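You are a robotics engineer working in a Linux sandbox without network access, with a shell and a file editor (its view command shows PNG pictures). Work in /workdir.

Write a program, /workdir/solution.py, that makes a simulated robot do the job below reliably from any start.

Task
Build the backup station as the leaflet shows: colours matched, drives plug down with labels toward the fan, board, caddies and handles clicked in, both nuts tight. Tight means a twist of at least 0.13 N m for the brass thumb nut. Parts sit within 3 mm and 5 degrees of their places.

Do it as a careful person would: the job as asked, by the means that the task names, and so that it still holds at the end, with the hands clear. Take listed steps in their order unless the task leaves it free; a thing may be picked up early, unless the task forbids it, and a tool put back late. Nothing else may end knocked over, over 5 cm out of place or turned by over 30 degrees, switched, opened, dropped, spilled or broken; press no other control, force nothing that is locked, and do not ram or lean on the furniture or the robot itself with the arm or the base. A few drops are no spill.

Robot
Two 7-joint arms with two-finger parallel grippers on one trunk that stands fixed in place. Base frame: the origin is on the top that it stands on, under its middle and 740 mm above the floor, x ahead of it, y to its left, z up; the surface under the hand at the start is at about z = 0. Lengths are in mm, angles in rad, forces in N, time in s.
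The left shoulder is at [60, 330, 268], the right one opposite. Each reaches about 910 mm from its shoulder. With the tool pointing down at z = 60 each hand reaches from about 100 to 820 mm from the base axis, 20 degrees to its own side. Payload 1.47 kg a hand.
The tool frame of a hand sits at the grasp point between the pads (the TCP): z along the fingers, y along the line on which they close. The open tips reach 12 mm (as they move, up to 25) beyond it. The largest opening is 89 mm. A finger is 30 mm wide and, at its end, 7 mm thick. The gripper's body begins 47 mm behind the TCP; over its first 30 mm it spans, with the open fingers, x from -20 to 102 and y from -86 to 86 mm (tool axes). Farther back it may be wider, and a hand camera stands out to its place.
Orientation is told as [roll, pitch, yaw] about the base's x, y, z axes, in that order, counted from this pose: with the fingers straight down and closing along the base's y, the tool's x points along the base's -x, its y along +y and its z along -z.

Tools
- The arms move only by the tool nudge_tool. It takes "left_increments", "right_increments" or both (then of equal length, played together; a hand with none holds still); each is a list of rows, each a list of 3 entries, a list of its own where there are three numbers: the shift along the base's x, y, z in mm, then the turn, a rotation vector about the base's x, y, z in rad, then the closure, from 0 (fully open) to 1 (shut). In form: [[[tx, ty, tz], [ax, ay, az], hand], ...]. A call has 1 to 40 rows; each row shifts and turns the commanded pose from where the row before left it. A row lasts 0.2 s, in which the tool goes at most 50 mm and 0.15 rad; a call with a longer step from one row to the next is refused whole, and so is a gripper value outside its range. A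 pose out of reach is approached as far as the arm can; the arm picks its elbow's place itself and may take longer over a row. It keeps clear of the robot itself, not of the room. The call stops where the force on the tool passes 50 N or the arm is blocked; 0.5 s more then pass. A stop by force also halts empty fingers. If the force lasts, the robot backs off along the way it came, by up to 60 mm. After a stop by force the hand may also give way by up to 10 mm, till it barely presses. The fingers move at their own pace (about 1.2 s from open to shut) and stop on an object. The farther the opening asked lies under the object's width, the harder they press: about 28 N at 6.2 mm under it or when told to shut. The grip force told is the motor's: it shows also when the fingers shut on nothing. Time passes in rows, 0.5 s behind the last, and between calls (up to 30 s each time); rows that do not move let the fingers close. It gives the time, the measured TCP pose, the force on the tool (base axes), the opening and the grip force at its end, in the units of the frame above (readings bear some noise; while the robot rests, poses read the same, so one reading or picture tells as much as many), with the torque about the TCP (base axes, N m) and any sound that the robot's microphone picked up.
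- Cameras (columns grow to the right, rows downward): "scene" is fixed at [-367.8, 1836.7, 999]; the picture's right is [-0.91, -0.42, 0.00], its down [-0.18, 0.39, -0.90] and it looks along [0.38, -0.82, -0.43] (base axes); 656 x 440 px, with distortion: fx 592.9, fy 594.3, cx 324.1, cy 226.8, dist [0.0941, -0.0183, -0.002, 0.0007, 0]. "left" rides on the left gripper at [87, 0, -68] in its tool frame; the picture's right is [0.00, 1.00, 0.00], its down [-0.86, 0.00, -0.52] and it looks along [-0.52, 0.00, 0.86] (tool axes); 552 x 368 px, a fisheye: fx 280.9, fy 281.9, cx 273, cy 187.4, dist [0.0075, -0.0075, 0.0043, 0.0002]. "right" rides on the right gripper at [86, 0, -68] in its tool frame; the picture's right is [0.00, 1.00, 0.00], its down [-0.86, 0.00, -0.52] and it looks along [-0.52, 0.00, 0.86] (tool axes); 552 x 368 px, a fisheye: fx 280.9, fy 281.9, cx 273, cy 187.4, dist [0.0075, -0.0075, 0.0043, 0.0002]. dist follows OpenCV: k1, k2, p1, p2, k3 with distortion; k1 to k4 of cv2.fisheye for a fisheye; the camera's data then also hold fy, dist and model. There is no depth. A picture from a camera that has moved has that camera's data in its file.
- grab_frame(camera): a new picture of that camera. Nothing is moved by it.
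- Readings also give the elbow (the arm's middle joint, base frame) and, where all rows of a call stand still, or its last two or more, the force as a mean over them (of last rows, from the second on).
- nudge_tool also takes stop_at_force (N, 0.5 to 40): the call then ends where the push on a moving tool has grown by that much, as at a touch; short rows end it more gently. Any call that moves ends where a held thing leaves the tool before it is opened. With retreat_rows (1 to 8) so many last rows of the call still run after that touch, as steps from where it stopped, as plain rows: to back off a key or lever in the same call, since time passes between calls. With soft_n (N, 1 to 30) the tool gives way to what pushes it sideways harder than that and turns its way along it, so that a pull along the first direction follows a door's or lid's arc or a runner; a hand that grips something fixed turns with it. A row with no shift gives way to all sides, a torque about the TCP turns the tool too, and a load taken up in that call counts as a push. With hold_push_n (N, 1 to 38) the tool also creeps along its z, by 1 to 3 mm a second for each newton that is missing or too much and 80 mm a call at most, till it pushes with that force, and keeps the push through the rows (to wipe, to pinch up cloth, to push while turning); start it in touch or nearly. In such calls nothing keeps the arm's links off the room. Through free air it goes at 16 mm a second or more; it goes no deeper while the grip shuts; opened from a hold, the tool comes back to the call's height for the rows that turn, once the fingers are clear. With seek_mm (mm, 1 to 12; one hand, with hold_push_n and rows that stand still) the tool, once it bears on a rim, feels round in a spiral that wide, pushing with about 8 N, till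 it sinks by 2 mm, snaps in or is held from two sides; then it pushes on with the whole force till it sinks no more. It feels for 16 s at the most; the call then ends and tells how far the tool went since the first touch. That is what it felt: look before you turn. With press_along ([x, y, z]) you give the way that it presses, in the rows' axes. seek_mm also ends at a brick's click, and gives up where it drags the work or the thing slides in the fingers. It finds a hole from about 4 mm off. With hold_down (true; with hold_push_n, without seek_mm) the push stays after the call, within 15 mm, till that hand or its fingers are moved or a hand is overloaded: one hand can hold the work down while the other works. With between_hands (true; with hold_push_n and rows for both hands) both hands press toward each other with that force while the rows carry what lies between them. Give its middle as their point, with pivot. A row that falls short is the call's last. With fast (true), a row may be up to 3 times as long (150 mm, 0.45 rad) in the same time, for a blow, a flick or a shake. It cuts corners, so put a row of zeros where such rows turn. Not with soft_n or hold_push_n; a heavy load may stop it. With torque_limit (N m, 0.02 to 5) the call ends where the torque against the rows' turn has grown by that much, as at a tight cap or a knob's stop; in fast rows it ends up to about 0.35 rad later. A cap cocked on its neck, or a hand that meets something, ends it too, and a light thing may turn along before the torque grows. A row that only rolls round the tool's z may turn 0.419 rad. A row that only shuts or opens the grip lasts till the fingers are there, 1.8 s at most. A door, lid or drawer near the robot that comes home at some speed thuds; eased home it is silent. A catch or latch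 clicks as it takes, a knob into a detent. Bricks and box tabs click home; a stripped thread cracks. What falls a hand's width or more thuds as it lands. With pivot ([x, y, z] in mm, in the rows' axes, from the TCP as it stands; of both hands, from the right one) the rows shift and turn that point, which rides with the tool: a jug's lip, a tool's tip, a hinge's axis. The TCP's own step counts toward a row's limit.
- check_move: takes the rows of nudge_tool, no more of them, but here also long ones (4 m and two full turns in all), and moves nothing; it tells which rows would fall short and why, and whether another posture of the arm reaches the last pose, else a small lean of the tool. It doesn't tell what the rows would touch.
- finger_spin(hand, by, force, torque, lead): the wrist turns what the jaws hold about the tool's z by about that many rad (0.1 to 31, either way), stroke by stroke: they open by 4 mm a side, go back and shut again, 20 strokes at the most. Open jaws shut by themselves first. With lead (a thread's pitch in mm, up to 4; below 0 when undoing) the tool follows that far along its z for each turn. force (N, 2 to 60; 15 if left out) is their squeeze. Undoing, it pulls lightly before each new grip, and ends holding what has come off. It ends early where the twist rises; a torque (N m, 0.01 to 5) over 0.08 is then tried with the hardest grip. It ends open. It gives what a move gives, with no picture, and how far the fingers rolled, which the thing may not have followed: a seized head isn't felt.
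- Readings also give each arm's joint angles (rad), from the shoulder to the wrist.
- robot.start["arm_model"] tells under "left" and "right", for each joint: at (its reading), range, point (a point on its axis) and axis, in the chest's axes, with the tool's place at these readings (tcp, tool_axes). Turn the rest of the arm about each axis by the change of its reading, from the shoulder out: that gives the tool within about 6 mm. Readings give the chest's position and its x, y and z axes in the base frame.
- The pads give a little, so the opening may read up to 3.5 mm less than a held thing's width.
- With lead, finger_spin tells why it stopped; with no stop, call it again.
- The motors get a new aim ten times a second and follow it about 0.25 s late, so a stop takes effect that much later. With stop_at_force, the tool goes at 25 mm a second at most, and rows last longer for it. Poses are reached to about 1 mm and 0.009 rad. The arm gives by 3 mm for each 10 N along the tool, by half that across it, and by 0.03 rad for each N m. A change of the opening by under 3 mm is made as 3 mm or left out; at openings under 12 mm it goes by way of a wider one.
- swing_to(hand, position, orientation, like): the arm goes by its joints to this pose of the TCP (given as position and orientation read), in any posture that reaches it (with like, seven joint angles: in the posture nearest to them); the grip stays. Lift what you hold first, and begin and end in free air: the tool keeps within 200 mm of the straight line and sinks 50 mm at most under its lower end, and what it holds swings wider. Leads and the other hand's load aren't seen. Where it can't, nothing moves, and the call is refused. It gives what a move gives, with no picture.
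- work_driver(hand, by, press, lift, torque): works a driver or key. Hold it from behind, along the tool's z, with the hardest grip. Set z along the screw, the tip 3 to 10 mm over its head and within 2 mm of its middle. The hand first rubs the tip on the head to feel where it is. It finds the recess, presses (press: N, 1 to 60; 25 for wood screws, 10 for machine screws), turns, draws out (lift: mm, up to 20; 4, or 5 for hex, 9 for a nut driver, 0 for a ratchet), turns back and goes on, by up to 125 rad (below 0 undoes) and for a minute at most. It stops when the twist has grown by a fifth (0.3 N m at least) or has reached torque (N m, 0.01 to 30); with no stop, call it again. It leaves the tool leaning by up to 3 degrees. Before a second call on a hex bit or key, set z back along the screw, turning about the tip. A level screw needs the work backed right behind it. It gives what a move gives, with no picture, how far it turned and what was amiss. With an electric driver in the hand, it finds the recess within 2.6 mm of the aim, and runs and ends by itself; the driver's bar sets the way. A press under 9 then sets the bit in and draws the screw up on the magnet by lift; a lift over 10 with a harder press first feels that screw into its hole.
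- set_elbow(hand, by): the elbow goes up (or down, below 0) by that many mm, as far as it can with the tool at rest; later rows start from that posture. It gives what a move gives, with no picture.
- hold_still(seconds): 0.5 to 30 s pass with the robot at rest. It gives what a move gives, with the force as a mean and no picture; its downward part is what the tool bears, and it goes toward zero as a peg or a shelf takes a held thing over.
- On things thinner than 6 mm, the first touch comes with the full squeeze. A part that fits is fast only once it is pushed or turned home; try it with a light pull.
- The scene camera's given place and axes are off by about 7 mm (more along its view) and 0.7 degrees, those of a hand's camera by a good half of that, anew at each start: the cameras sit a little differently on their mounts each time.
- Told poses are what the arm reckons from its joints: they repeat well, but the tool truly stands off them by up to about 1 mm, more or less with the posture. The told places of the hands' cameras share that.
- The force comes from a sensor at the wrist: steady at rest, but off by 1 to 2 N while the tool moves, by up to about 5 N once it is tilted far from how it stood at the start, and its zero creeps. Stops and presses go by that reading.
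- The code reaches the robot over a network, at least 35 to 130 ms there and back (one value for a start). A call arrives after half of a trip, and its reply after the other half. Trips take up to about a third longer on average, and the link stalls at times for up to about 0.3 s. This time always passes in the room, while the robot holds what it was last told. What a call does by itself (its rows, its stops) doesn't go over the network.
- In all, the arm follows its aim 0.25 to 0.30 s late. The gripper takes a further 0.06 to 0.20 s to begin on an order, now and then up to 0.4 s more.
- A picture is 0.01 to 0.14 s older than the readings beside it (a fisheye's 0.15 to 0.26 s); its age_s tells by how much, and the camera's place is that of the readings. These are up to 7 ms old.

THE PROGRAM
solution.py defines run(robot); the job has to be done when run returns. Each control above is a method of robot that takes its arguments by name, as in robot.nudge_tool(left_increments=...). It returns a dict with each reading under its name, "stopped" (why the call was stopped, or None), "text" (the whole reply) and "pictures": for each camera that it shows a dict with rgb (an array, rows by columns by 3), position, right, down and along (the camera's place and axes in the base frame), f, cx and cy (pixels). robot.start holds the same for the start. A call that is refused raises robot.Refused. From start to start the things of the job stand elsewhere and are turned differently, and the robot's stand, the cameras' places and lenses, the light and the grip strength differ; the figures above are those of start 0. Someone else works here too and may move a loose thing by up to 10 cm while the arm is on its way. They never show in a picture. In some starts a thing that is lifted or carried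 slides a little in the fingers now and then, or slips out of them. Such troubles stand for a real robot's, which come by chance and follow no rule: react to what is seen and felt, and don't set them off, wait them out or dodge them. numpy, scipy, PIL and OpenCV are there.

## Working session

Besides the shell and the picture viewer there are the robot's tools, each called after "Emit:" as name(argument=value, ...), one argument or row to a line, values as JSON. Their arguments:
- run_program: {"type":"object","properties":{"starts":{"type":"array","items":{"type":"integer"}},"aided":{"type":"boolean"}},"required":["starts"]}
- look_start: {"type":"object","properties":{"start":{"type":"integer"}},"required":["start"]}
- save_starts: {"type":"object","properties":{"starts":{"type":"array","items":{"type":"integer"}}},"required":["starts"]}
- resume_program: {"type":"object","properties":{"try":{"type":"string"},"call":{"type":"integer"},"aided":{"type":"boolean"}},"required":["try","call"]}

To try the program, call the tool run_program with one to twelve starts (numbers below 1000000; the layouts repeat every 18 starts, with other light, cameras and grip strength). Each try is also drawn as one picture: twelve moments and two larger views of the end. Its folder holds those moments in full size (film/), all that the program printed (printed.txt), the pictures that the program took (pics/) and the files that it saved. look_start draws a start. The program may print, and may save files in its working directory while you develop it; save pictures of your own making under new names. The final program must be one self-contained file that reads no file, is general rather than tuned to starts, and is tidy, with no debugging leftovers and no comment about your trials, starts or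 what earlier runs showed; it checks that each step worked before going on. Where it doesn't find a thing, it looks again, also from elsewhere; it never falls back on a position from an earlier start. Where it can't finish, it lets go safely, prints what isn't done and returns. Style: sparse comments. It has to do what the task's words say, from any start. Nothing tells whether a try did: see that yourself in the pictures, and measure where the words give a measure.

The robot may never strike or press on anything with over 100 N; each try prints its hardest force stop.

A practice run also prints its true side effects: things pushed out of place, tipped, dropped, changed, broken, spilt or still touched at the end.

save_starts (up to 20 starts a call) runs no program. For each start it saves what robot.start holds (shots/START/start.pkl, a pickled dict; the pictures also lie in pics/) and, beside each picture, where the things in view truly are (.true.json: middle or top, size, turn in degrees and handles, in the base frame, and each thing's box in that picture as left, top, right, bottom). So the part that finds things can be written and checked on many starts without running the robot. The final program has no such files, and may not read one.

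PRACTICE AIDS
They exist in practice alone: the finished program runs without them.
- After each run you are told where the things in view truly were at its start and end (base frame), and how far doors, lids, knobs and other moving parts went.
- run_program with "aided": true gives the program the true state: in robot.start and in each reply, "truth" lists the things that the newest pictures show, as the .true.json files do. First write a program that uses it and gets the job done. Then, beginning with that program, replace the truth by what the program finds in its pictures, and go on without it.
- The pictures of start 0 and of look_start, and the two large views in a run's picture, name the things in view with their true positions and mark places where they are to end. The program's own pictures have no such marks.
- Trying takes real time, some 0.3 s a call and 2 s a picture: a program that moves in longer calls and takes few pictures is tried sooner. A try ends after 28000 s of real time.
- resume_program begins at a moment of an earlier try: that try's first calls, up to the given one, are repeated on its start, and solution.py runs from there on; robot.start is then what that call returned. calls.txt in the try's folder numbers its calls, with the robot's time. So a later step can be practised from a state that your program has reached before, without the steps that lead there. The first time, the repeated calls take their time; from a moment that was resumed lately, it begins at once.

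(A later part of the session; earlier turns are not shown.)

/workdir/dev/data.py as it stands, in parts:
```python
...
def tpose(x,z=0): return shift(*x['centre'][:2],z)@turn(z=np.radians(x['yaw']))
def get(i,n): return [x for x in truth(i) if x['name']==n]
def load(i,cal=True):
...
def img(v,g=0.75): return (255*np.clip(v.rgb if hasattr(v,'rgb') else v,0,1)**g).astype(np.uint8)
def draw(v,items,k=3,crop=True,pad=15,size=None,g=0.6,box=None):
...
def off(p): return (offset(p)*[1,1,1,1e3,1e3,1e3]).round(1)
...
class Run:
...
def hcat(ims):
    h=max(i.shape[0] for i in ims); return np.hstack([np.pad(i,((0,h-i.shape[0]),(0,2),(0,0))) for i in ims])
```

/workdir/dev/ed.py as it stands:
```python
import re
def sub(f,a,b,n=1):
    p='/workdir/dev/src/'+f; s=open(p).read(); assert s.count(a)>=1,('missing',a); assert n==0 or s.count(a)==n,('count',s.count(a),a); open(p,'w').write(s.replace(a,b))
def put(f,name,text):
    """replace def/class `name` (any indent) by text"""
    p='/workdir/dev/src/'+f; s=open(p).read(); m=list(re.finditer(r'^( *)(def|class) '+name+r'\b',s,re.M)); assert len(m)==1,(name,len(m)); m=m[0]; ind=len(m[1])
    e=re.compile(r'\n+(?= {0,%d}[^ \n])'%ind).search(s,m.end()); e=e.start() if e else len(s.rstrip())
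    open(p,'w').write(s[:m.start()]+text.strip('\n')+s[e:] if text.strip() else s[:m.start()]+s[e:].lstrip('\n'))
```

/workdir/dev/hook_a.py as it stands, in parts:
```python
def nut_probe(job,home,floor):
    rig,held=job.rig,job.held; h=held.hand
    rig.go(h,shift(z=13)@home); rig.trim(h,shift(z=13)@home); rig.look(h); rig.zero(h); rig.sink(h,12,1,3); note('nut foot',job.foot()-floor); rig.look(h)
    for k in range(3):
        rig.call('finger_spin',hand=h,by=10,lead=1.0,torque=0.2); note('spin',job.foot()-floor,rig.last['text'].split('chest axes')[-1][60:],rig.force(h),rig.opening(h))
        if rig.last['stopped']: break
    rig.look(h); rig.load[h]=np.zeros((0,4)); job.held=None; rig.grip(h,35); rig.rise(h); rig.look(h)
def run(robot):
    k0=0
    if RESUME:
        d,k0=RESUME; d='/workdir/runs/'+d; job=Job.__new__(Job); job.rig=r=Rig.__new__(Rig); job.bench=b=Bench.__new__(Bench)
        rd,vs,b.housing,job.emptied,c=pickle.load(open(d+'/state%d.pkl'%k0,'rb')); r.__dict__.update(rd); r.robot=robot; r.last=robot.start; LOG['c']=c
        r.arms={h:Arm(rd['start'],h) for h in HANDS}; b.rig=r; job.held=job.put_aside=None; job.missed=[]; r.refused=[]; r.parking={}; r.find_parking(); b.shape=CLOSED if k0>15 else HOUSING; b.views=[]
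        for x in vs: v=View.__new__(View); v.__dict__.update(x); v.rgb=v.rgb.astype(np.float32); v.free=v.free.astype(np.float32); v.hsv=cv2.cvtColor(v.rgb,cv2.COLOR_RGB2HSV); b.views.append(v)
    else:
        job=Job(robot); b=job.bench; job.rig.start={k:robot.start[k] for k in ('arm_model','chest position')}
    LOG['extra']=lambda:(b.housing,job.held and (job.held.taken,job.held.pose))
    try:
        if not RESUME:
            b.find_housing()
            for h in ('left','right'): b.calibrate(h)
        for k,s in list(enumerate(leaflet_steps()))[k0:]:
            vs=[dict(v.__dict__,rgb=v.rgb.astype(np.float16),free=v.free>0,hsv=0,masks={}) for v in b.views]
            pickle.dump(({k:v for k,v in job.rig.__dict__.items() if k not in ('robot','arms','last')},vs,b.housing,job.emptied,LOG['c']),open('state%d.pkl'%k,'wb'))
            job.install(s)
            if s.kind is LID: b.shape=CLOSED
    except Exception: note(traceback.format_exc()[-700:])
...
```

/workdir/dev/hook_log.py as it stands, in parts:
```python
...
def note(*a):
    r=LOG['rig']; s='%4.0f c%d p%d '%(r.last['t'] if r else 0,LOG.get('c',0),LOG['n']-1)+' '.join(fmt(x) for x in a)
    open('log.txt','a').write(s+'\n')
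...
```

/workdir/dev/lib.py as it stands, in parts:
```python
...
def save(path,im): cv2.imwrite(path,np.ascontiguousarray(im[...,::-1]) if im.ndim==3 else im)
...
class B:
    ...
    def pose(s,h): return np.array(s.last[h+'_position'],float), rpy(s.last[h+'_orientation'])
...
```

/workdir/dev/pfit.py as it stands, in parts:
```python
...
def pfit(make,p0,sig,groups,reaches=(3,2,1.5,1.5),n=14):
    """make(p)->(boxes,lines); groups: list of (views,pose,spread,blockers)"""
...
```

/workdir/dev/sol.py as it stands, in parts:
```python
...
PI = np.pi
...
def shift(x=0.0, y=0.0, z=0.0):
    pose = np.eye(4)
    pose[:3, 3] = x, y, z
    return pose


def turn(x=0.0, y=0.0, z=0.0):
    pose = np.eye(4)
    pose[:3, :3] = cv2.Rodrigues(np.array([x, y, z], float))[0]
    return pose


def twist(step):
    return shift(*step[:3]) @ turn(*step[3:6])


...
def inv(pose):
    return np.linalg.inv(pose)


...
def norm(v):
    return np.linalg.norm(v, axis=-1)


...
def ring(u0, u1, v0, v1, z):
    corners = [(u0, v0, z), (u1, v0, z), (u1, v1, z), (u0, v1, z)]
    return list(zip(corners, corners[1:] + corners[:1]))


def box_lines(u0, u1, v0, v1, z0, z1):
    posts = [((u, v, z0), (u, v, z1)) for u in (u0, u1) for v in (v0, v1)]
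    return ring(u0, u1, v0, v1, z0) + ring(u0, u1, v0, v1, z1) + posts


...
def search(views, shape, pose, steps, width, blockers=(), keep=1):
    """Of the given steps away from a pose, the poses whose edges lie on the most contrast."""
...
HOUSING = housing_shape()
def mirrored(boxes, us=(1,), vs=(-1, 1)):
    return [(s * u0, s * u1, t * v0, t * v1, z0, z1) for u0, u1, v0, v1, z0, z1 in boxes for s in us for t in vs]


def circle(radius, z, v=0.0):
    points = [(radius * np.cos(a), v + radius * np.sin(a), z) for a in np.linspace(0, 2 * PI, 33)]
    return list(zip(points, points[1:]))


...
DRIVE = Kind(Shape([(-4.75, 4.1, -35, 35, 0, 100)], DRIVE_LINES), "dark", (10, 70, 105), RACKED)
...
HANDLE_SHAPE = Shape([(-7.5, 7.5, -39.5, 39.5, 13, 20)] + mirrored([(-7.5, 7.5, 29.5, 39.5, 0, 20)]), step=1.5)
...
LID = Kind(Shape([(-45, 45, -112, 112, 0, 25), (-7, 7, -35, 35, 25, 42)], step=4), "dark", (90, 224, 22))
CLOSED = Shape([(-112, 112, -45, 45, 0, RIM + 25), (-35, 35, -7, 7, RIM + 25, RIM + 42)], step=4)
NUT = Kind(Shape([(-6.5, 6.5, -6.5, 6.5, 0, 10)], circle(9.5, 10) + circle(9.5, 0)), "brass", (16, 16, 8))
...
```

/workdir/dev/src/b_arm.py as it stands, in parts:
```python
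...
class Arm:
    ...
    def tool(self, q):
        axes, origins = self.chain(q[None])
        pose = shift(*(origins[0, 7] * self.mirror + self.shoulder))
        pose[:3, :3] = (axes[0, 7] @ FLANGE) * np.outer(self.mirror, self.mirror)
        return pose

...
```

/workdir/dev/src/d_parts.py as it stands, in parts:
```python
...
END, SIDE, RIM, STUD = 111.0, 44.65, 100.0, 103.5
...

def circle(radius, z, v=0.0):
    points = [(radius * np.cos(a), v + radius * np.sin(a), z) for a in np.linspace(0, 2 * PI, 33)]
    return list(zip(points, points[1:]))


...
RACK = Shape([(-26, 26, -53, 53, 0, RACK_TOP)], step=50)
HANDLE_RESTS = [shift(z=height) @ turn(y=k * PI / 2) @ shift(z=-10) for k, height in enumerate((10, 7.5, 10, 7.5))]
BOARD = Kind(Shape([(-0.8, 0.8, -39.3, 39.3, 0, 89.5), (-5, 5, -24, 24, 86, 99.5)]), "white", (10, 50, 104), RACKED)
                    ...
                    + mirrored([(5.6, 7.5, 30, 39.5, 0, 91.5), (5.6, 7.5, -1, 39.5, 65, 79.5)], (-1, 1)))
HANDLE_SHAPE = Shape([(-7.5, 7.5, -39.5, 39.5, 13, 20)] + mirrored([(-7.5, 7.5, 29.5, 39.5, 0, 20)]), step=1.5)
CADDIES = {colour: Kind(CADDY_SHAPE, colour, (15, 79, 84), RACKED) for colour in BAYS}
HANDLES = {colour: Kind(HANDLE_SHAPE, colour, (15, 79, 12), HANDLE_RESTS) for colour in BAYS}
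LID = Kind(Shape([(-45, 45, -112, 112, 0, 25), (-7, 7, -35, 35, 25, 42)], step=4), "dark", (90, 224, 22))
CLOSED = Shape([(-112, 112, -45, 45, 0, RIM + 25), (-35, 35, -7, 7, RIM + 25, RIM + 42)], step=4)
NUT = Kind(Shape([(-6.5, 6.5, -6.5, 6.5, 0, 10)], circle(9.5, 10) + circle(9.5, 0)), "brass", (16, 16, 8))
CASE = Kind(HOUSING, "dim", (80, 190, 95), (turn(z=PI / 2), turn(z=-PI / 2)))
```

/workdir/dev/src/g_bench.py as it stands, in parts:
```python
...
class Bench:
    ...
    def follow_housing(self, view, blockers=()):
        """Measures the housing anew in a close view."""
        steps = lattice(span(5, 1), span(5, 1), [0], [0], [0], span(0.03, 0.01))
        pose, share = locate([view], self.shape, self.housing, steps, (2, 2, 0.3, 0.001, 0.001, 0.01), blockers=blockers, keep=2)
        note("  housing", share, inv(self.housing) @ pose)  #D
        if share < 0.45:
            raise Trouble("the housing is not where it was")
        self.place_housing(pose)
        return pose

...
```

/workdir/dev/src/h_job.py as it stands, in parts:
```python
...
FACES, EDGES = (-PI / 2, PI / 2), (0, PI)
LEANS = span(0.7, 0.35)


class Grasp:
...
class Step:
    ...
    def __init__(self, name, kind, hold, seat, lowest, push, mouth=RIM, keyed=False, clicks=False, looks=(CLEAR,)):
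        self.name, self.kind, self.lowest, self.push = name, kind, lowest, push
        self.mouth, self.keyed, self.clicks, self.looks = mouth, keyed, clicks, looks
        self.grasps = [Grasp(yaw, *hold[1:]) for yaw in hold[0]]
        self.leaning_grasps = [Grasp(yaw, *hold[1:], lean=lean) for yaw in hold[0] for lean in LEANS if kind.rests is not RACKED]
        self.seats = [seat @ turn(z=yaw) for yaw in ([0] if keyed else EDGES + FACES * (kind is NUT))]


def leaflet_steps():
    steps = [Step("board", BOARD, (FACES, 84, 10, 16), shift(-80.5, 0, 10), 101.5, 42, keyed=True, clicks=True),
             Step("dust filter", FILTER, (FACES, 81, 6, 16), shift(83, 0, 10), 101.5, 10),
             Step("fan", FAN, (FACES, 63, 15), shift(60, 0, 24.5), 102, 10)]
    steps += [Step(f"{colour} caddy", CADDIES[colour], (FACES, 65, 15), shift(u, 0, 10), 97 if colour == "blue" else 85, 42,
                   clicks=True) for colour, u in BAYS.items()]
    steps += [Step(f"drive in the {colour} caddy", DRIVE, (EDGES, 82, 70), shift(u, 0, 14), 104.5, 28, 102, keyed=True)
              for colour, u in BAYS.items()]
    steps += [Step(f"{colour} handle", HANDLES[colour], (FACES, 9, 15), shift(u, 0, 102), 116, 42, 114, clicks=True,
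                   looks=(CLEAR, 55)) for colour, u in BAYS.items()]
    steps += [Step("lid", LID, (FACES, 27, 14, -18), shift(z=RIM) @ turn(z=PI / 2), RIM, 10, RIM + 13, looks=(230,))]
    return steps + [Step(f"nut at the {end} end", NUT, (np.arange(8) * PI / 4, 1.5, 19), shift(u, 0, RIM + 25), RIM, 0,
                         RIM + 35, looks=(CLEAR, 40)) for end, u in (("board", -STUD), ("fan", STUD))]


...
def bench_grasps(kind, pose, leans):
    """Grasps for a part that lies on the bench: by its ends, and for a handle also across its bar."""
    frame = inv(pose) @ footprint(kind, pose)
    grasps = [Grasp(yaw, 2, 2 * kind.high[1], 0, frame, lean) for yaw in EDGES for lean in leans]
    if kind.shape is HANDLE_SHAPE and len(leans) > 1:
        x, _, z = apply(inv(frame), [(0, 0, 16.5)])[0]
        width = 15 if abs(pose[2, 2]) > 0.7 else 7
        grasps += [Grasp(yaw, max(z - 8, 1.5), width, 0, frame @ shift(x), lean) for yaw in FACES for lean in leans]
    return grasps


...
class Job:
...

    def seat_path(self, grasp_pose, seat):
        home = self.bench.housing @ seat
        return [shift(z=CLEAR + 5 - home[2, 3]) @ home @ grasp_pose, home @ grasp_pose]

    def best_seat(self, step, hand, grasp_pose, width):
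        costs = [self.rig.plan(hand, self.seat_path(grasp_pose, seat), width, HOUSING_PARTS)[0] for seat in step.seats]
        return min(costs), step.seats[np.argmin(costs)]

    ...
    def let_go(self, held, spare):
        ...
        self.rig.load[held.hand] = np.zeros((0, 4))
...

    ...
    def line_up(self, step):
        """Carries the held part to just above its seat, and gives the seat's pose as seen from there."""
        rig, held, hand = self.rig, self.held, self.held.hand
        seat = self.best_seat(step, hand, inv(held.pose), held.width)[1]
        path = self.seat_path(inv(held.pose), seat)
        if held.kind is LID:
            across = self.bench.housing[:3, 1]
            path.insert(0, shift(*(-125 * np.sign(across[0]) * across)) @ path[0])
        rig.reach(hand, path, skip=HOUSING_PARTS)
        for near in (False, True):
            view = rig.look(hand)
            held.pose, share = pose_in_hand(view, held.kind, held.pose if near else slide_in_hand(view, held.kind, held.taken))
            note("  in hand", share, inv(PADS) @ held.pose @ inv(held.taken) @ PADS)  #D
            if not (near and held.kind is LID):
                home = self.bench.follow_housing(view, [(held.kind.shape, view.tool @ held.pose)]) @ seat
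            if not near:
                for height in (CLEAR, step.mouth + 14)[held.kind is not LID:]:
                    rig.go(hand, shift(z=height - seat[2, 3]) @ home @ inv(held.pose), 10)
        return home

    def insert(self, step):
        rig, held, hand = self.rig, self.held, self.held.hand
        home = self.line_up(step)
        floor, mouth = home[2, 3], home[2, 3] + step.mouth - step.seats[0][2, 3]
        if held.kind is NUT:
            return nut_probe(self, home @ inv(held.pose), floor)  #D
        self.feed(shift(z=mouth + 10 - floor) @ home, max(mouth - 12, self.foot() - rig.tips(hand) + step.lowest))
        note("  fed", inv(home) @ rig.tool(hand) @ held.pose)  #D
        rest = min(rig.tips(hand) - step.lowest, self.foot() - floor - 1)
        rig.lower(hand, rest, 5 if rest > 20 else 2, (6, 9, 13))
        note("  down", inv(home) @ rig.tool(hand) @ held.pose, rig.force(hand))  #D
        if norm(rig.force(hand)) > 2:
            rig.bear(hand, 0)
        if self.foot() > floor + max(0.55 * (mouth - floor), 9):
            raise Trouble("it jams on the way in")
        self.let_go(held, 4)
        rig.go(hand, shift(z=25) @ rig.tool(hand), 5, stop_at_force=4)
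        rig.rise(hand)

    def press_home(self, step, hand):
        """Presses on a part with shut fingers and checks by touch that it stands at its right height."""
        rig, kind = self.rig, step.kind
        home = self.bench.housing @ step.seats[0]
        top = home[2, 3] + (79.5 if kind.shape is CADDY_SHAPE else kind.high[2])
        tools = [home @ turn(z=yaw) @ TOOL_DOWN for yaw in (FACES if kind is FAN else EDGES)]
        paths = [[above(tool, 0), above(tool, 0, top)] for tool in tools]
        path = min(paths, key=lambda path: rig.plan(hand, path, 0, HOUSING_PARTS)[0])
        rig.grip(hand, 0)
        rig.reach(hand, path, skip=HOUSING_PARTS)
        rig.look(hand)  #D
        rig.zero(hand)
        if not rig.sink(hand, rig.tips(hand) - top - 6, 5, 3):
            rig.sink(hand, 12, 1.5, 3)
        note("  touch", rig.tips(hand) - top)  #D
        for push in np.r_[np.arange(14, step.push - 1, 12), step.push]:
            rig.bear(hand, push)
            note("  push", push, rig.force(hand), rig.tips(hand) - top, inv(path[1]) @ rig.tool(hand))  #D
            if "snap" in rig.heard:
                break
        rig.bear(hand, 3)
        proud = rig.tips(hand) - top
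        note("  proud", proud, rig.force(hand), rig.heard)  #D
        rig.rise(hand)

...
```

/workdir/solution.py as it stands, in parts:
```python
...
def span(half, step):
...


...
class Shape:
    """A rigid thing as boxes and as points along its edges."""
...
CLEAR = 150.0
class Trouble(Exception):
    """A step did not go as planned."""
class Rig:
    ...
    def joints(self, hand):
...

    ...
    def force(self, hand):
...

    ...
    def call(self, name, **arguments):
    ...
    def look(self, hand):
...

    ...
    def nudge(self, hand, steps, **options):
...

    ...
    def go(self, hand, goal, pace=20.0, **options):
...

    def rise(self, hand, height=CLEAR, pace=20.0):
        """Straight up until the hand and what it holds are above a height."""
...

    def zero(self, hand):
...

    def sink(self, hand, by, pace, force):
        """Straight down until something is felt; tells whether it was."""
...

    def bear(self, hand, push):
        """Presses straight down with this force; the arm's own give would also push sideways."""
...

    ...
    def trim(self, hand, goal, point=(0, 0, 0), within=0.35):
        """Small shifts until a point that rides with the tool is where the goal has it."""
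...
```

Emit:
resume_program(
  try="012_start27",
  call=632,
)

```text
start 27: the program ran to its end; ended at 1581 s after 400 calls; force stops 0; side effects: none; picture: runs/016_start27/film.png
truly, at the start (base frame, mm): backup station housing middle [473.0, -23.0, 68.0], turned 99.0 degrees; backup drive middle [522.0, 310.0, 56.0], turned -88.0 degrees; backup drive middle [523.0, 272.0, 56.0], turned 92.0 degrees; backup drive middle [525.0, 234.0, 56.0], turned 92.0 degrees; backup drive middle [526.0, 196.0, 56.0], turned -88.0 degrees; case fan middle [528.0, 153.0, 46.0], turned -88.0 degrees; dust filter middle [439.0, -401.0, 55.0], turned -72.0 degrees; station lid middle [214.0, -42.0, 21.0], turned -104.0 degrees; red caddy middle [388.0, -240.0, 52.0], turned -72.0 degrees; red caddy handle middle [261.0, 226.0, 8.0], turned 65.0 degrees; yellow caddy middle [415.0, -326.0, 52.0], turned -72.0 degrees; yellow caddy handle middle [325.0, 150.0, 8.0], turned 106.0 degrees; green caddy middle [374.0, -197.0, 52.0], turned -72.0 degrees; green caddy handle middle [174.0, 315.0, 8.0], turned 139.0 degrees; blue caddy middle [402.0, -283.0, 52.0], turned -72.0 degrees; blue caddy handle middle [367.0, 252.0, 8.0], turned 104.0 degrees
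truly, at the end (base frame, mm): backup station housing middle [472.0, -23.0, 68.0], turned 99.0 degrees; station lid middle [473.0, -24.0, 121.0], turned -81.0 degrees; brass thumb nut middle [494.0, -117.0, 134.0], turned 49.0 degrees; brass thumb nut middle [456.0, 80.0, 133.0], turned 157.0 degrees; drive rack middle [525.0, 230.0, 13.0], turned -88.0 degrees; backup leaflet middle [680.0, -51.0, 133.0], turned -96.0 degrees; locking pin middle [419.0, 495.0, 14.0], turned -96.0 degrees; locking pin middle [424.0, 535.0, 14.0], turned -96.0 degrees; white thermal switch middle [428.0, 575.0, 20.0], turned -96.0 degrees; white contact bridge middle [492.0, 488.0, 20.0], turned -96.0 degrees; blue contact bridge middle [496.0, 527.0, 20.0], turned -96.0 degrees; yellow fuse middle [433.0, 615.0, 20.0], turned -96.0 degrees; contact block middle [471.0, 550.0, 8.0], turned -96.0 degrees; caddy rack middle [407.0, -300.0, 13.0], turned -72.0 degrees; red contact bridge middle [501.0, 567.0, 20.0], turned -96.0 degrees; white contact bridge middle [505.0, 607.0, 20.0], turned -96.0 degrees
```

```bash
cd /workdir/dev; ./lg ../runs/016_start27 | grep -v -E 'push|housing 0|bore' | cut -c1-330; tail -4 ../runs/016_start27/log.txt | cut -c1-200
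```

```text
c632 p-1 == green handle
c632 p-1 candidates [[0.54 [183.2 309.6]]]
c638 p0 close right False 0.59 [1.55 0.0] <182.0 308.7 7.5|-1807 673 1807>
c641 p1 close right False 0.49 [0.42 0.01] <182.1 309.1 7.4|-1816 662 1816>
c647 p1 taken 79.2 <0.6 -0.0 -0.4|0 -3 -0>
c656 p3 relocate <340.0 0.0 0.0|0 0 -785>
c663 p3 candidates [[0.46 [183.2 309.6]]]
c667 p4 close right True 0.67 [0.28 0.02] <333.5 7.5 7.5|625 1479 -625>
c670 p5 close right True 0.09 [10.2 0.02] <338.3 -1.5 7.5|607 1484 -607>
c674 p6 candidates [[0.65 [292.8 -53.3]]]
c678 p7 close right True 0.69 [0.63 0.0] <293.0 -53.9 7.4|1711 -784 1711>
c681 p8 close right True 0.64 [0.27 0.01] <293.2 -53.9 7.5|1708 -789 1707>
c687 p8 taken 78.7 <-0.3 0.0 0.1|0 3 -0>
c693 p9 offered 0.78 <-1.0 -4.3 -6.5|7 15 -1>
c696 p10 offered 0.69 <-1.1 -3.1 -3.6|10 19 -3>
c698 p10 taken 14.8 <-0.8 0.0 0.1|-0 1 0>
c704 p11 in hand 0.82 <0.5 -0.1 -0.3|-4 -26 3>
c707 p12 in hand 0.95 <0.5 -0.2 -0.2|-7 -26 4>
c714 p12 stuck [0.0 0.0] 110.6 -34.3
c718 p12 fed <-0.6 -2.2 5.0|-3 7 0>
c718 p12 down <-0.6 -2.2 5.0|-3 7 0> [-0.5 -0.4 -0.5]
c727 p13 touch 1.14
c730 p13 ! nudge_tool {'heard': 'snap'}
c731 p13 proud 0.04 [0.61 -0.31 3.57] snap
c732 p13 == yellow handle
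c732 p13 candidates [[0.7 [327.8 140.8]]]
c738 p14 close right True 0.81 [0.54 0.01] <327.8 140.3 7.4|-1409 1066 1409>
c741 p15 close right True 0.76 [0.42 0.0] <328.0 139.9 7.2|-1412 1064 1412>
c744 p15 taken 78.7 <-0.1 -0.0 0.6|0 -1 0>
c750 p16 offered 0.79 <0.1 4.5 -7.1|3 1 12>
c753 p17 offered 0.67 <-0.1 3.0 -3.4|-1 -5 6>
c755 p17 taken 14.8 <0.2 0.0 -0.5|0 2 0>
c761 p18 in hand 0.88 <0.7 -0.2 -0.7|-2 -19 5>
c764 p19 in hand 0.95 <0.6 -0.3 -0.6|-3 -19 7>
c768 p19 stuck [0.0 0.0] 110.8 37.1
c775 p19 stuck [0.0 -1.7] 110.7 27.7
c781 p19 fed <0.2 3.0 5.6|1 1 -3>
c781 p19 down <0.2 3.0 5.6|1 1 -3> [-0.4 0.0 -0.2]
c790 p20 touch 1.14
c791 p20 ! nudge_tool {'heard': 'snap'}
c792 p20 proud 0.04 [0.19 -0.33 4.06] snap
c793 p20 == red handle
c793 p20 candidates [[0.65 [257.1 217.5]] [0.21 [355.6 -328.8]]]
c799 p21 close right True 0.77 [1.43 0.0] <256.9 216.2 7.4|-882 1384 882>
c802 p22 close right True 0.68 [0.43 0.0] <256.5 216.2 7.4|-881 1385 881>
c807 p22 taken 78.7 <0.2 -0.0 -0.1|-0 -0 -0>
c813 p23 offered 0.83 <0.7 4.7 -6.6|-6 -15 2>
c816 p24 offered 0.73 <0.7 4.3 -4.6|-0 -25 1>
c818 p24 taken 15.1 <-0.2 0.0 -0.2|0 1 -0>
c824 p25 in hand 0.84 <0.8 -0.1 -0.9|-5 -30 3>
c827 p26 in hand 0.88 <0.8 -0.2 -0.9|-8 -28 7>
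c834 p26 stuck [0.0 0.0] 110.3 32.7
c843 p26 stuck [0.0 -1.7] 110.3 31.7
c849 p26 fed <1.3 2.6 4.9|-2 6 -1>
c849 p26 down <1.3 2.6 4.9|-2 6 -1> [-0.3 -1.0 1.4]
c858 p27 touch 1.14
c861 p27 ! nudge_tool {'heard': 'snap'}
c862 p27 proud 0.14 [0.94 -0.66 2.93] snap
c863 p27 == lid
c863 p27 candidates [[0.68 [214.6 -40.3]] [0.29 [518.9 237.6]] [0.29 [514.1 791.5]]]
c867 p28 close left True 0.65 [1.66 0.0] <213.3 -41.4 -0.1|0 -1 2900>
c873 p28 taken 14.0 <0.4 0.0 -0.6|-0 -5 0>
c877 p29 in hand 0.88 <-1.1 -0.2 0.7|-0 -2 -1>
c881 p30 in hand 0.77 <-1.1 -0.2 0.4|-2 0 -0>
c888 p30 stuck [0.0 0.0] 109.8 -83.7
c897 p30 stuck [0.0 -1.7] 113.3 -79.2
c906 p30 stuck [0.0 1.7] 109.5 -79.5
c920 p30 fed <-0.9 0.4 2.3|12 0 -2>
c921 p30 down <-1.2 0.4 1.0|12 0 -2> [-0.6 -0.3 2.2]
c930 p31 touch -0.46
c932 p31 proud -0.56 [-0.81 -0.45 3.58] 
c933 p31 == nut at the board end
c933 p31 candidates [[0.62 [244.7 143.1]] [0.41 [680.1 -326.6]] [0.37 [354.7 159.8]] [0.35 [599.3 705.5]]]
c939 p32 close right True 0.65 [0.88 0.0] <243.9 142.8 -0.0|-0 -0 -0>
c942 p33 close right True 0.51 [0.74 0.0] <243.9 142.1 -0.0|-0 -0 -0>
c945 p33 taken 17.9 <0.0 0.0 -0.3|0 0 0>
c949 p34 in hand 0.63 <-0.1 -0.0 0.5|-0 3 -0>
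c952 p35 in hand 0.65 <-0.2 -0.0 0.5|-0 5 -0>
c957 p36 nut foot 9.69
c960 p37 ! finger_spin {'stopped': 'the grip shut on nothing', 'fingers rolled': 0.873, 'strokes': 1}
c960 p37 spin 8.89 an, tilt: [-0.063, 1.045]
c966 p39 == nut at the fan end
c966 p39 candidates [[0.62 [244.7 143.1]] [0.41 [680.1 -326.6]] [0.37 [354.7 159.8]] [0.35 [599.3 705.5]]]
c971 p40 close right False 0.6 [1.08 0.0] <680.0 -327.7 -0.0|-0 0 0>
c974 p41 close right False 0.5 [0.45 0.0] <679.8 -327.4 -0.1|-0 0 0>
c980 p41 taken 16.5 <0.6 0.0 0.7|-0 1 -0>
c988 p43 relocate <320.0 0.0 0.0|0 0 -1571>
c995 p43 candidates [[0.54 [244.7 143.1]] [0.41 [680.1 -326.6]] [0.35 [599.3 705.5]] [0.34 [354.7 159.8]]]
c999 p44 close right True 0.59 [0.4 0.0] <320.5 -0.0 -0.0|0 0 -1574>
c1002 p45 close right True 0.56 [0.25 0.0] <320.7 0.1 -0.0|0 0 -1574>
c1007 p45 taken 16.8 <0.2 0.0 0.0|-0 -2 0>
c1011 p46 in hand 0.6 <-0.2 -0.0 0.6|1 6 -0>
c1014 p47 in hand 0.68 <-0.3 -0.0 0.7|2 9 -0>
c1021 p48 nut foot 8.49
c1024 p49 ! finger_spin {'fingers rolled': 10.01, 'strokes': 4}
c1024 p49 spin 7.68 an, tilt: [-0.063, 1.045]
c1025 p49 ! finger_spin {'fingers rolled': 10.01, 'strokes': 4}
c1025 p49 spin 6.08 an, tilt: [-0.063, 1.045]
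c1026 p49 ! finger_spin {'fingers rolled': 10.01, 'strokes': 5}
c1026 p49 spin 4.08 an, tilt: [-0.063, 1.045]
1577 c1026 p49     ! finger_spin {'fingers rolled': 10.001, 'strokes': 5}
1577 c1026 p49 spin 4.08 an, tilt: [-0.063, 1.045]
fingers rolled: 10.001
strokes: 5 [-0.17 0.48 0.25] 26.0
```

```bash
cd /workdir/dev; cat > t.py <<'EOF'
from data import *
R=Run('016_start27'); ims=[]
v=R[19]; H,(tk,hp)=v.extra
ims.append(draw(v,[(HANDLE_SHAPE,v.tool@hp),(HOUSING,H,[(HANDLE_SHAPE,v.tool@hp)]),(DRIVE.shape,H@shift(-24,0,14),[(HANDLE_SHAPE,v.tool@hp),(HOUSING,H)])],k=3,box=(200,80,350,340)))
v=R[30]; H,(tk,hp)=v.extra
ims.append(draw(v,[(LID.shape,v.tool@hp),(HOUSING,H,[(LID.shape,v.tool@hp)])],k=2,box=(120,0,440,368)))
save('/tmp/a.png',hcat(ims)); ims=[]
for k in (33,35,36,37,38):
    v=R[k]; H,x=v.extra
    ims.append(draw(v,[(NUT.shape,v.tool@x[1])] if x and k<36 else [(CLOSED,H)],k=3,box=(230,130,325,270)))
save('/tmp/b.png',hcat(ims))
EOF
./py t.py; grep -E 'housing 0' ../runs/016_start27/log.txt | cut -c6-80
```

```text
c704 p11   housing 0.78 <-0.0 0.1 -0.6|-0 -0 3>
c707 p12   housing 0.80 <-0.0 0.2 -0.8|-1 -1 -0>
c761 p18   housing 0.78 <0.0 -0.1 -0.6|-1 -0 -0>
c764 p19   housing 0.81 <0.0 0.1 -0.7|-1 -1 1>
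c824 p25   housing 0.79 <-0.3 0.2 -0.3|-0 -0 1>
c827 p26   housing 0.80 <-0.2 0.0 -0.5|-0 0 -1>
c877 p29   housing 0.67 <0.6 0.5 -0.6|0 -1 2>
c949 p34   housing 0.62 <1.4 -2.5 0.1|0 1 -12>
c952 p35   housing 0.59 <0.0 0.6 -0.0|0 0 5>
c1011 p46   housing 0.57 <-2.1 0.2 -0.0|1 0 -1>
c1014 p47   housing 0.50 <0.0 0.2 -0.1|1 -0 0>
```

View /tmp/a.png

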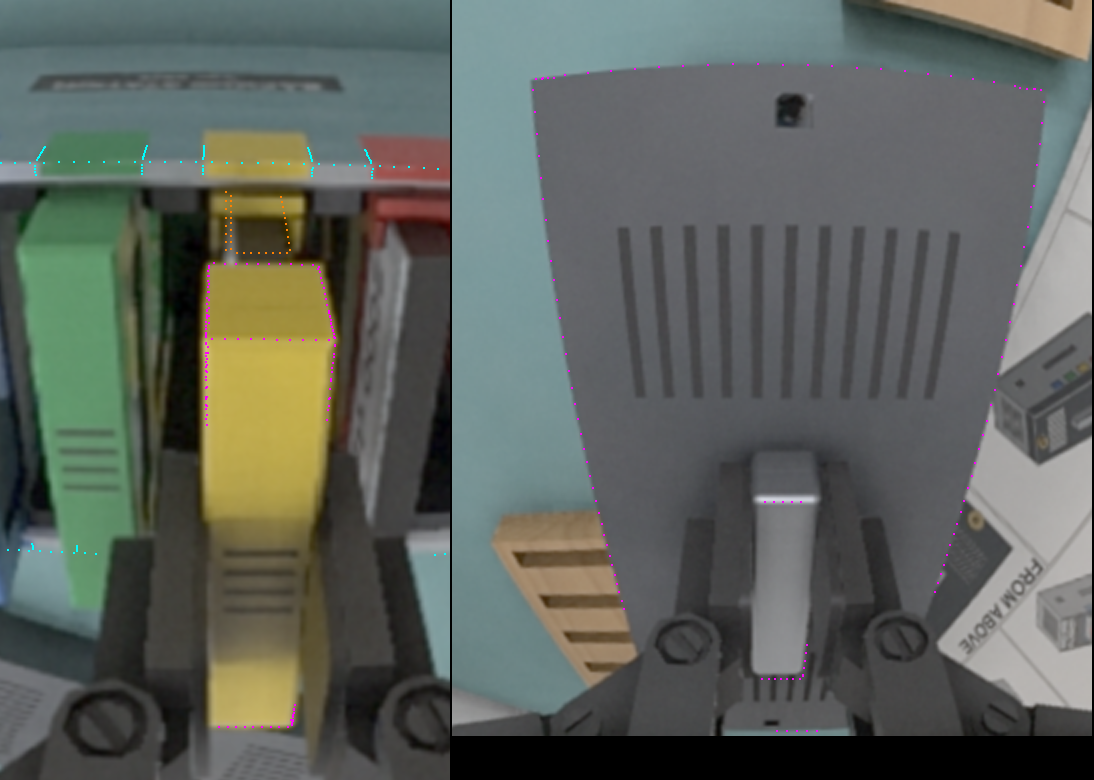

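View /tmp/b.png

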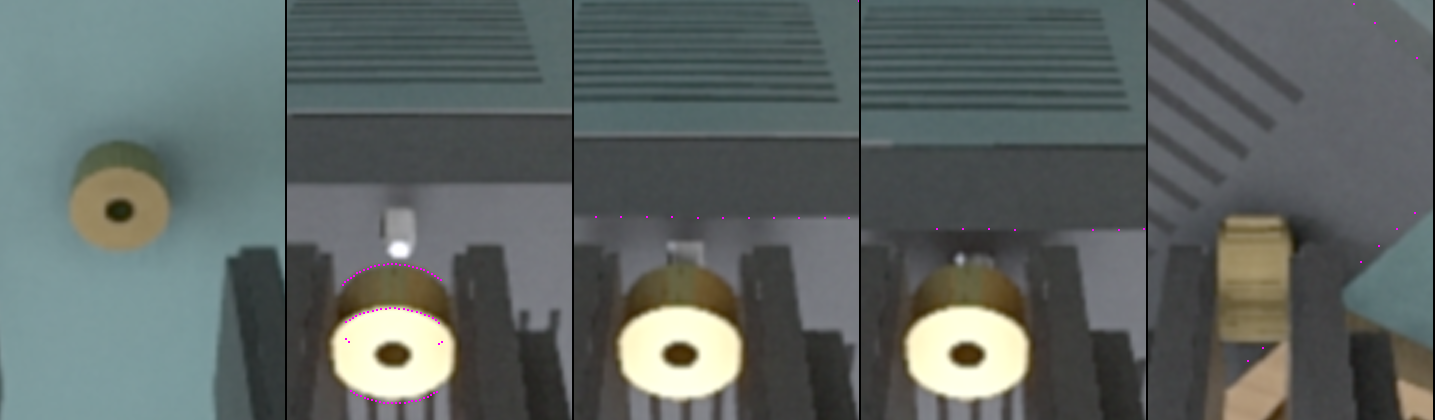

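```bash
cd /workdir/dev; cat pfit.py | head -40; sed -n '1p;932,934p' ../runs/016_start27/calls.txt; grep -E '== nut' ../runs/016_start27/log.txt
```

```text
from data import *
def pfit(make,p0,sig,groups,reaches=(3,2,1.5,1.5),n=14):
    """make(p)->(boxes,lines); groups: list of (views,pose,spread,blockers)"""
    names=list(p0); p=np.array([p0[k] for k in names],float); base=p.copy(); sig=np.array([sig.get(k,1.5) for k in names]); G=[np.zeros(6) for g in groups]
    def shp(p):
        b,l=make(**dict(zip(names,p))); s=Shape(b,l); l=np.array(l,float); t=(np.arange(n)+1)/(n+1)
        s.points=(l[:,:1]+(l[:,1:]-l[:,:1])*t[:,None]).reshape(-1,3); s.tangents=np.repeat(unit(l[:,1]-l[:,0]),n,0); return s
    for reach in reaches:
        S=shp(p); dS=[(shp(p+.01*e*sig).points-S.points)/.01 for e in np.eye(len(p))]; J=[];E=[];W=[]
        for gi,(views,pose,spread,bl) in enumerate(groups):
            spread=np.array(spread); P=pose@twist(G[gi]*spread)
            for v in views:
                pts,px,nr=S.visible(v,P,bl)
                if not len(pts): continue
                idx=norm(pts[:,None]-S.points).argmin(1); e,w=find_edges(v,px,nr,reach); j=np.zeros((len(pts),len(p)+6*len(groups)))
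                for k,d in enumerate(dS): j[:,k]=((v.project(apply(P,pts+.01*d[idx]))-px)*nr).sum(1)/.01
                for k in range(6): j[:,len(p)+6*gi+k]=((v.project(apply(P@twist(.01*spread*np.eye(6)[k]),pts))-px)*nr).sum(1)/.01
                J.append(j);E.append(e);W.append(w)
        J,E,W=map(np.concatenate,(J,E,W)); x=np.r_[(p-base)/sig,np.concatenate(G)]; st=0*x
        for _ in range(6):
            t=W/(1+((E-J@st)/(.25*reach))**2); A=J.T*t@J+.7*np.eye(len(x)); st=np.linalg.solve(A,J.T@(t*E)-.7*x)
        x=x+st; p=base+x[:len(p)]*sig; G=list(x[len(p):].reshape(-1,6))
    sd=np.sqrt(.7*np.diag(np.linalg.inv(A)))[:len(p)]*sig
    print(' '.join('%s=%.2f(%.2f)'%x for x in zip(names,p,sd)),'share %.2f'%np.mean(np.minimum(2*W,1)*(abs(E-J@st)<.8)))
    return shp(p),[g[1]@twist(x*np.array(g[2])) for g,x in zip(groups,G)]
1 4.3 s swing_to
932 1328.5 s nudge_tool
933 1329.3 s nudge_tool
934 1333.1 s nudge_tool
1329 c933 p31 == nut at the board end
1385 c966 p39 == nut at the fan end
```

```bash
cd /workdir/dev; cat > t.py <<'EOF'
from pfit import *
R=Run('016_start27'); H=R[29].extra[0]; H0=R[26].extra[0]
def lid(w,l,h,bw,bl,bh,hole):
    b=[(-w,w,-l,l,0,h),(-bw,bw,-bl,bl,h,bh)]
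    return b,box_lines(*b[0])+ring(-bw,bw,-bl,bl,bh)+sum([ring(-3.3,3.3,s*hole-3.3,s*hole+3.3,h) for s in (-1,1)],[])
T=(1,1,.2,.002,.002,.01); C=H0@shift(z=100)@turn(z=PI/2)
G=[([R[28]],shift(213.3,-41.4,0)@turn(z=2.9),T,())]+[([R[k]],R[k].tool@R[k].extra[1][1],(1,.3,.5,.005,.005,.005),()) for k in (30,)]+[([R[k] for k in (34,35,36,39,46,47,48,49)],C,T,())]
for i in (0,3,7,12):
    V,info=load(i); x=get(i,'station lid')[0]; P=tpose(x)@turn(z=PI/2); V=sorted(V,key=lambda v:norm(v.eye-P[:3,3]))[:5]; G.append((V,P,(1,1,.1,.001,.001,.02),()))
s,ps=pfit(lid,dict(w=44.8,l=111.5,h=25,bw=7,bl=35,bh=42,hole=103.5),{},G,(4,3,2,1.5,1.5)); print(off(inv(C)@ps[2]))
def han(t,w,h,b,i):
    bx=[(-t,t,-w,w,b,h)]+mirrored([(-t,t,i,w,0,h)]); L=ring(-t,t,-w,w,h)+box_lines(-t,t,-w,w,0,h)[8:]+ring(-t,t,i,w,0)+ring(-t,t,-i,-w,0)+box_lines(-t,t,-i,i,0,b)[8:]+[((s*t,-i,b),(s*t,i,b)) for s in (-1,1)]
    return bx,L
G=[]; P={}
for l in open('/workdir/runs/016_start27/log.txt'):
    m=re.search(r' p(\d+) +close .*<(.*)>',l)
    if m: x=np.array(m[2].replace('|',' ').split(),float); x[3:]/=1000; P[int(m[1])]=twist(x)
for k in (1,8,15,22): G.append(([R[k-1],R[k]],P[k],(1,1,.3,.01,.01,.01),()))
s,ps=pfit(han,dict(t=7.5,w=39.5,h=20,b=13,i=29.5),dict(t=.1,w=.1),G)
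def nut(r,h): return [(-6,6,-6,6,0,h)],circle(r,h)+circle(r,0)
pfit(nut,dict(r=9,h=10),{},[([R[k-1],R[k]],P[k],(1,1,.3,.001,.001,.001),()) for k in (33,41,45)],n=2)
ims=[draw(R[k],[(s,p)],k=4,pad=8) for k,p in zip((8,15),ps[1:])]
for k in (16,17):
    v=R[k]; ims.append(up(img(v,.6)[120:330,215:335],2))
save('/tmp/a.png',hcat(ims))
EOF
./py t.py
```

```text
w=44.76(0.04) l=111.35(0.05) h=26.02(0.09) bw=6.04(0.05) bl=34.05(0.06) bh=41.29(0.11) hole=103.27(0.05) share 0.78
[-1.2 -0.5  0.1  1.2  0.8 -3.5]
t=7.60(0.05) w=39.08(0.05) h=18.62(0.11) b=11.77(0.08) i=29.57(0.04) share 0.79
r=8.82(0.04) h=10.32(0.14) share 0.88
```

View /tmp/a.png

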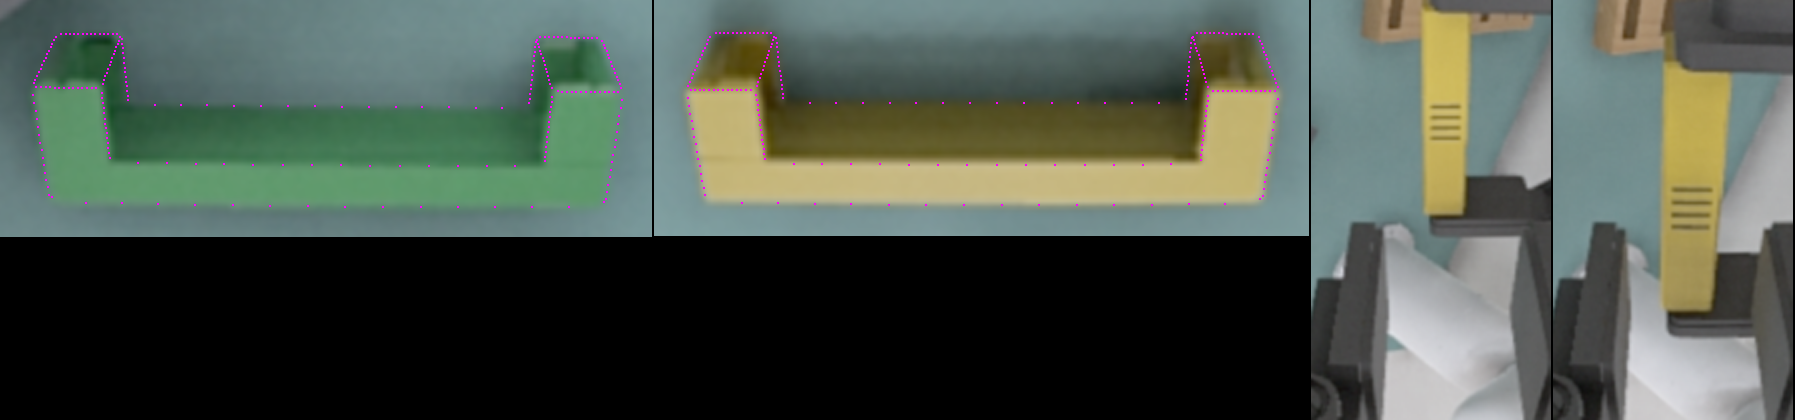

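```bash
cd /workdir/dev; cat > e.py <<'EOF'
from ed import *
sub('d_parts.py','[(-7.5, 7.5, -39.5, 39.5, 13, 20)] + mirrored([(-7.5, 7.5, 29.5, 39.5, 0, 20)])','[(-7.5, 7.5, -39.35, 39.35, 12, 19)] + mirrored([(-7.5, 7.5, 29.8, 39.35, 0, 19)])')
sub('d_parts.py','shift(z=-10) for k, height in enumerate((10, 7.5, 10, 7.5))','shift(z=-9.5) for k, height in enumerate((9.5, 7.5, 9.8, 7.5))')
sub('d_parts.py','[(-45, 45, -112, 112, 0, 25), (-7, 7, -35, 35, 25, 42)]','[(-SIDE, SIDE, -111.3, 111.3, 0, 25.7), (-6.5, 6.5, -34.5, 34.5, 25.7, 41.5)]')
sub('d_parts.py','CLOSED = Shape([(-112, 112, -45, 45, 0, RIM + 25), (-35, 35, -7, 7, RIM + 25, RIM + 42)], step=4)','CLOSED = Shape([(-111.3, 111.3, -SIDE, SIDE, 0, RIM + 25.7), (-34.5, 34.5, -6.5, 6.5, RIM + 25.7, RIM + 41.5)], step=4)')
sub('d_parts.py','Shape([(-6.5, 6.5, -6.5, 6.5, 0, 10)], circle(9.5, 10) + circle(9.5, 0))','Shape([(-6.2, 6.2, -6.2, 6.2, 0, 10), (-8.3, 8.3, -3, 3, 0, 10), (-3, 3, -8.3, 8.3, 0, 10)],\n                 circle(8.9, 10) + circle(8.9, 0) + circle(2.6, 10)[::2])')
sub('d_parts.py','''def circle(radius, z, v=0.0):
    points = [(radius * np.cos(a), v + radius''','''def circle(radius, z):
    points = [(radius * np.cos(a), radius''')
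sub('d_parts.py','39.5, ','39.35, ',0)
sub('g_bench.py','(2, 2, 0.3, 0.001, 0.001, 0.01)','(2, 2, 0.8, 0.002, 0.002, 0.01)')
sub('h_job.py','(FACES, 9, 15), shift(u, 0, 102)','(FACES, 8, 15), shift(u, 0, 103)')
sub('h_job.py','[(0, 0, 16.5)]','[(0, 0, 15.5)]')
sub('h_job.py','1.5, 19), shift(u, 0, RIM + 25)','1.5, 17.5), shift(u, 0, RIM + 25.5)')
sub('h_job.py','''            return nut_probe(self, home @ inv(held.pose), floor)  #D
''','''            self.start_thread(home)
            return self.tighten(home, hand)
''')
put('h_job.py','seat_path','''
    def seat_path(self, kind, grasp_pose, seat):
        home = self.bench.housing @ seat
        path = [shift(z=CLEAR + 5 - home[2, 3]) @ home @ grasp_pose, home @ grasp_pose]
        return path + [path[1] @ turn(z=roll) for roll in (FIRST_TURN / 2, FIRST_TURN) if kind is NUT]
''')
sub('h_job.py','self.seat_path(grasp_pose, seat)','self.seat_path(step.kind, grasp_pose, seat)')
sub('h_job.py','self.seat_path(inv(held.pose), seat)','self.seat_path(held.kind, inv(held.pose), seat)')
sub('h_job.py','LEANS = span(0.7, 0.35)\n','LEANS = span(0.7, 0.35)\nPITCH, FIRST_TURN, TIGHT = 1.0, 4.8, 0.2\n')
sub('h_job.py','for yaw in ([0] if keyed else EDGES + FACES * (kind is NUT))','for yaw in ([0] if keyed else hold[0] if kind is NUT else EDGES)')
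sub('h_job.py','''    def press_home(''','''    def start_thread(self, home):
        """Sets the held nut on its stud and turns it, until a light pull shows that the thread has caught."""
        rig, held, hand = self.rig, self.held, self.held.hand
        goal = shift(z=13) @ home @ inv(held.pose)
        goal = TEST_OFF @ goal  #D
        for _ in range(3):
            rig.go(hand, goal, 10)
            rig.trim(hand, goal, held.pose[:3, 3])
            rig.zero(hand)
            rig.sink(hand, 8, 1, 2)
            note("  touch", inv(home) @ rig.tool(hand) @ held.pose)  #D
            rig.nudge(hand, [np.zeros(6)] * 2, hold_push_n=5, seek_mm=4)
            note("  seek", inv(home) @ rig.tool(hand) @ held.pose, rig.force(hand), rig.last["text"][:300])  #D
            rig.bear(hand, 4)
            note("  centred", inv(home) @ rig.tool(hand) @ held.pose, rig.force(hand))  #D
            rig.look(hand)  #D
            roll = np.r_[0, 0, 0, rig.tool(hand)[:3, 2] * FIRST_TURN / 16]
            rig.nudge(hand, [roll - (0, 0, PITCH * FIRST_TURN / 32 / PI, 0, 0, 0)] * 16, torque_limit=0.12)
            note("  rolled", inv(home) @ rig.tool(hand) @ held.pose, rig.force(hand), rig.joints(hand))  #D
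            rig.bear(hand, -4)
            note("  pulled", inv(home) @ rig.tool(hand) @ held.pose, rig.force(hand))  #D
            if rig.force(hand)[2] < -2:
                rig.bear(hand, 0)
                return
            rig.go(hand, shift(z=4) @ rig.tool(hand))
            rig.nudge(hand, [-roll] * 16)
        raise Trouble("its thread does not catch")

    def tighten(self, home, hand):
        rig, held = self.rig, self.held
        for _ in range(4):
            stopped = rig.call("finger_spin", hand=hand, by=25, lead=PITCH, torque=TIGHT)
            note("  spin", inv(home) @ rig.tool(hand) @ held.pose, rig.force(hand), stopped, rig.last["text"][:200], rig.joints(hand))  #D
            rig.look(hand)  #D
            if stopped:
                break
        self.let_go(held, 5)
        rig.rise(hand)
        rig.look(hand)  #D

    def press_home(''')
EOF
./py e.py; python3 - <<'EOF'
s=open('/workdir/dev/hook_a.py').read(); open('/workdir/dev/hook_a.py','w').write(s[s.index('def run('):]+'TEST_OFF=shift()\n')
EOF
./mk hook_log.py hook_a.py; echo "RESUME=('016_start27',16); TEST_OFF=shift(1.5,1)" >> ../solution.py
```

```text
(no output)
```

Emit:
resume_program(
  try="016_start27",
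  call=933,
)

```text
start 27: the program ran to its end; ended at 1795 s after 114 calls; force stops 0; side effects: none; picture: runs/017_start27/film.png
truly, at the start (base frame, mm): backup station housing middle [473.0, -23.0, 68.0], turned 99.0 degrees; backup drive middle [522.0, 310.0, 56.0], turned -88.0 degrees; backup drive middle [523.0, 272.0, 56.0], turned 92.0 degrees; backup drive middle [525.0, 234.0, 56.0], turned 92.0 degrees; backup drive middle [526.0, 196.0, 56.0], turned -88.0 degrees; case fan middle [528.0, 153.0, 46.0], turned -88.0 degrees; dust filter middle [439.0, -401.0, 55.0], turned -72.0 degrees; station lid middle [214.0, -42.0, 21.0], turned -104.0 degrees; red caddy middle [388.0, -240.0, 52.0], turned -72.0 degrees; red caddy handle middle [261.0, 226.0, 8.0], turned 65.0 degrees; yellow caddy middle [415.0, -326.0, 52.0], turned -72.0 degrees; yellow caddy handle middle [325.0, 150.0, 8.0], turned 106.0 degrees; green caddy middle [374.0, -197.0, 52.0], turned -72.0 degrees; green caddy handle middle [174.0, 315.0, 8.0], turned 139.0 degrees; blue caddy middle [402.0, -283.0, 52.0], turned -72.0 degrees; blue caddy handle middle [367.0, 252.0, 8.0], turned 104.0 degrees
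truly, at the end (base frame, mm): backup station housing middle [471.0, -23.0, 68.0], turned 99.0 degrees; station lid middle [472.0, -24.0, 121.0], turned -81.0 degrees; brass thumb nut middle [488.0, -126.0, 131.0], turned 137.0 degrees; brass thumb nut middle [455.0, 79.0, 131.0], turned 113.0 degrees; drive rack middle [525.0, 230.0, 13.0], turned -88.0 degrees; backup leaflet middle [680.0, -51.0, 133.0], turned -96.0 degrees; locking pin middle [419.0, 495.0, 14.0], turned -96.0 degrees; locking pin middle [424.0, 535.0, 14.0], turned -96.0 degrees; white thermal switch middle [428.0, 575.0, 20.0], turned -96.0 degrees; white contact bridge middle [492.0, 488.0, 20.0], turned -96.0 degrees; blue contact bridge middle [496.0, 527.0, 20.0], turned -96.0 degrees; yellow fuse middle [433.0, 615.0, 20.0], turned -96.0 degrees; contact block middle [471.0, 550.0, 8.0], turned -96.0 degrees; caddy rack middle [407.0, -300.0, 13.0], turned -72.0 degrees; red contact bridge middle [501.0, 567.0, 20.0], turned -96.0 degrees; white contact bridge middle [505.0, 607.0, 20.0], turned -96.0 degrees
```

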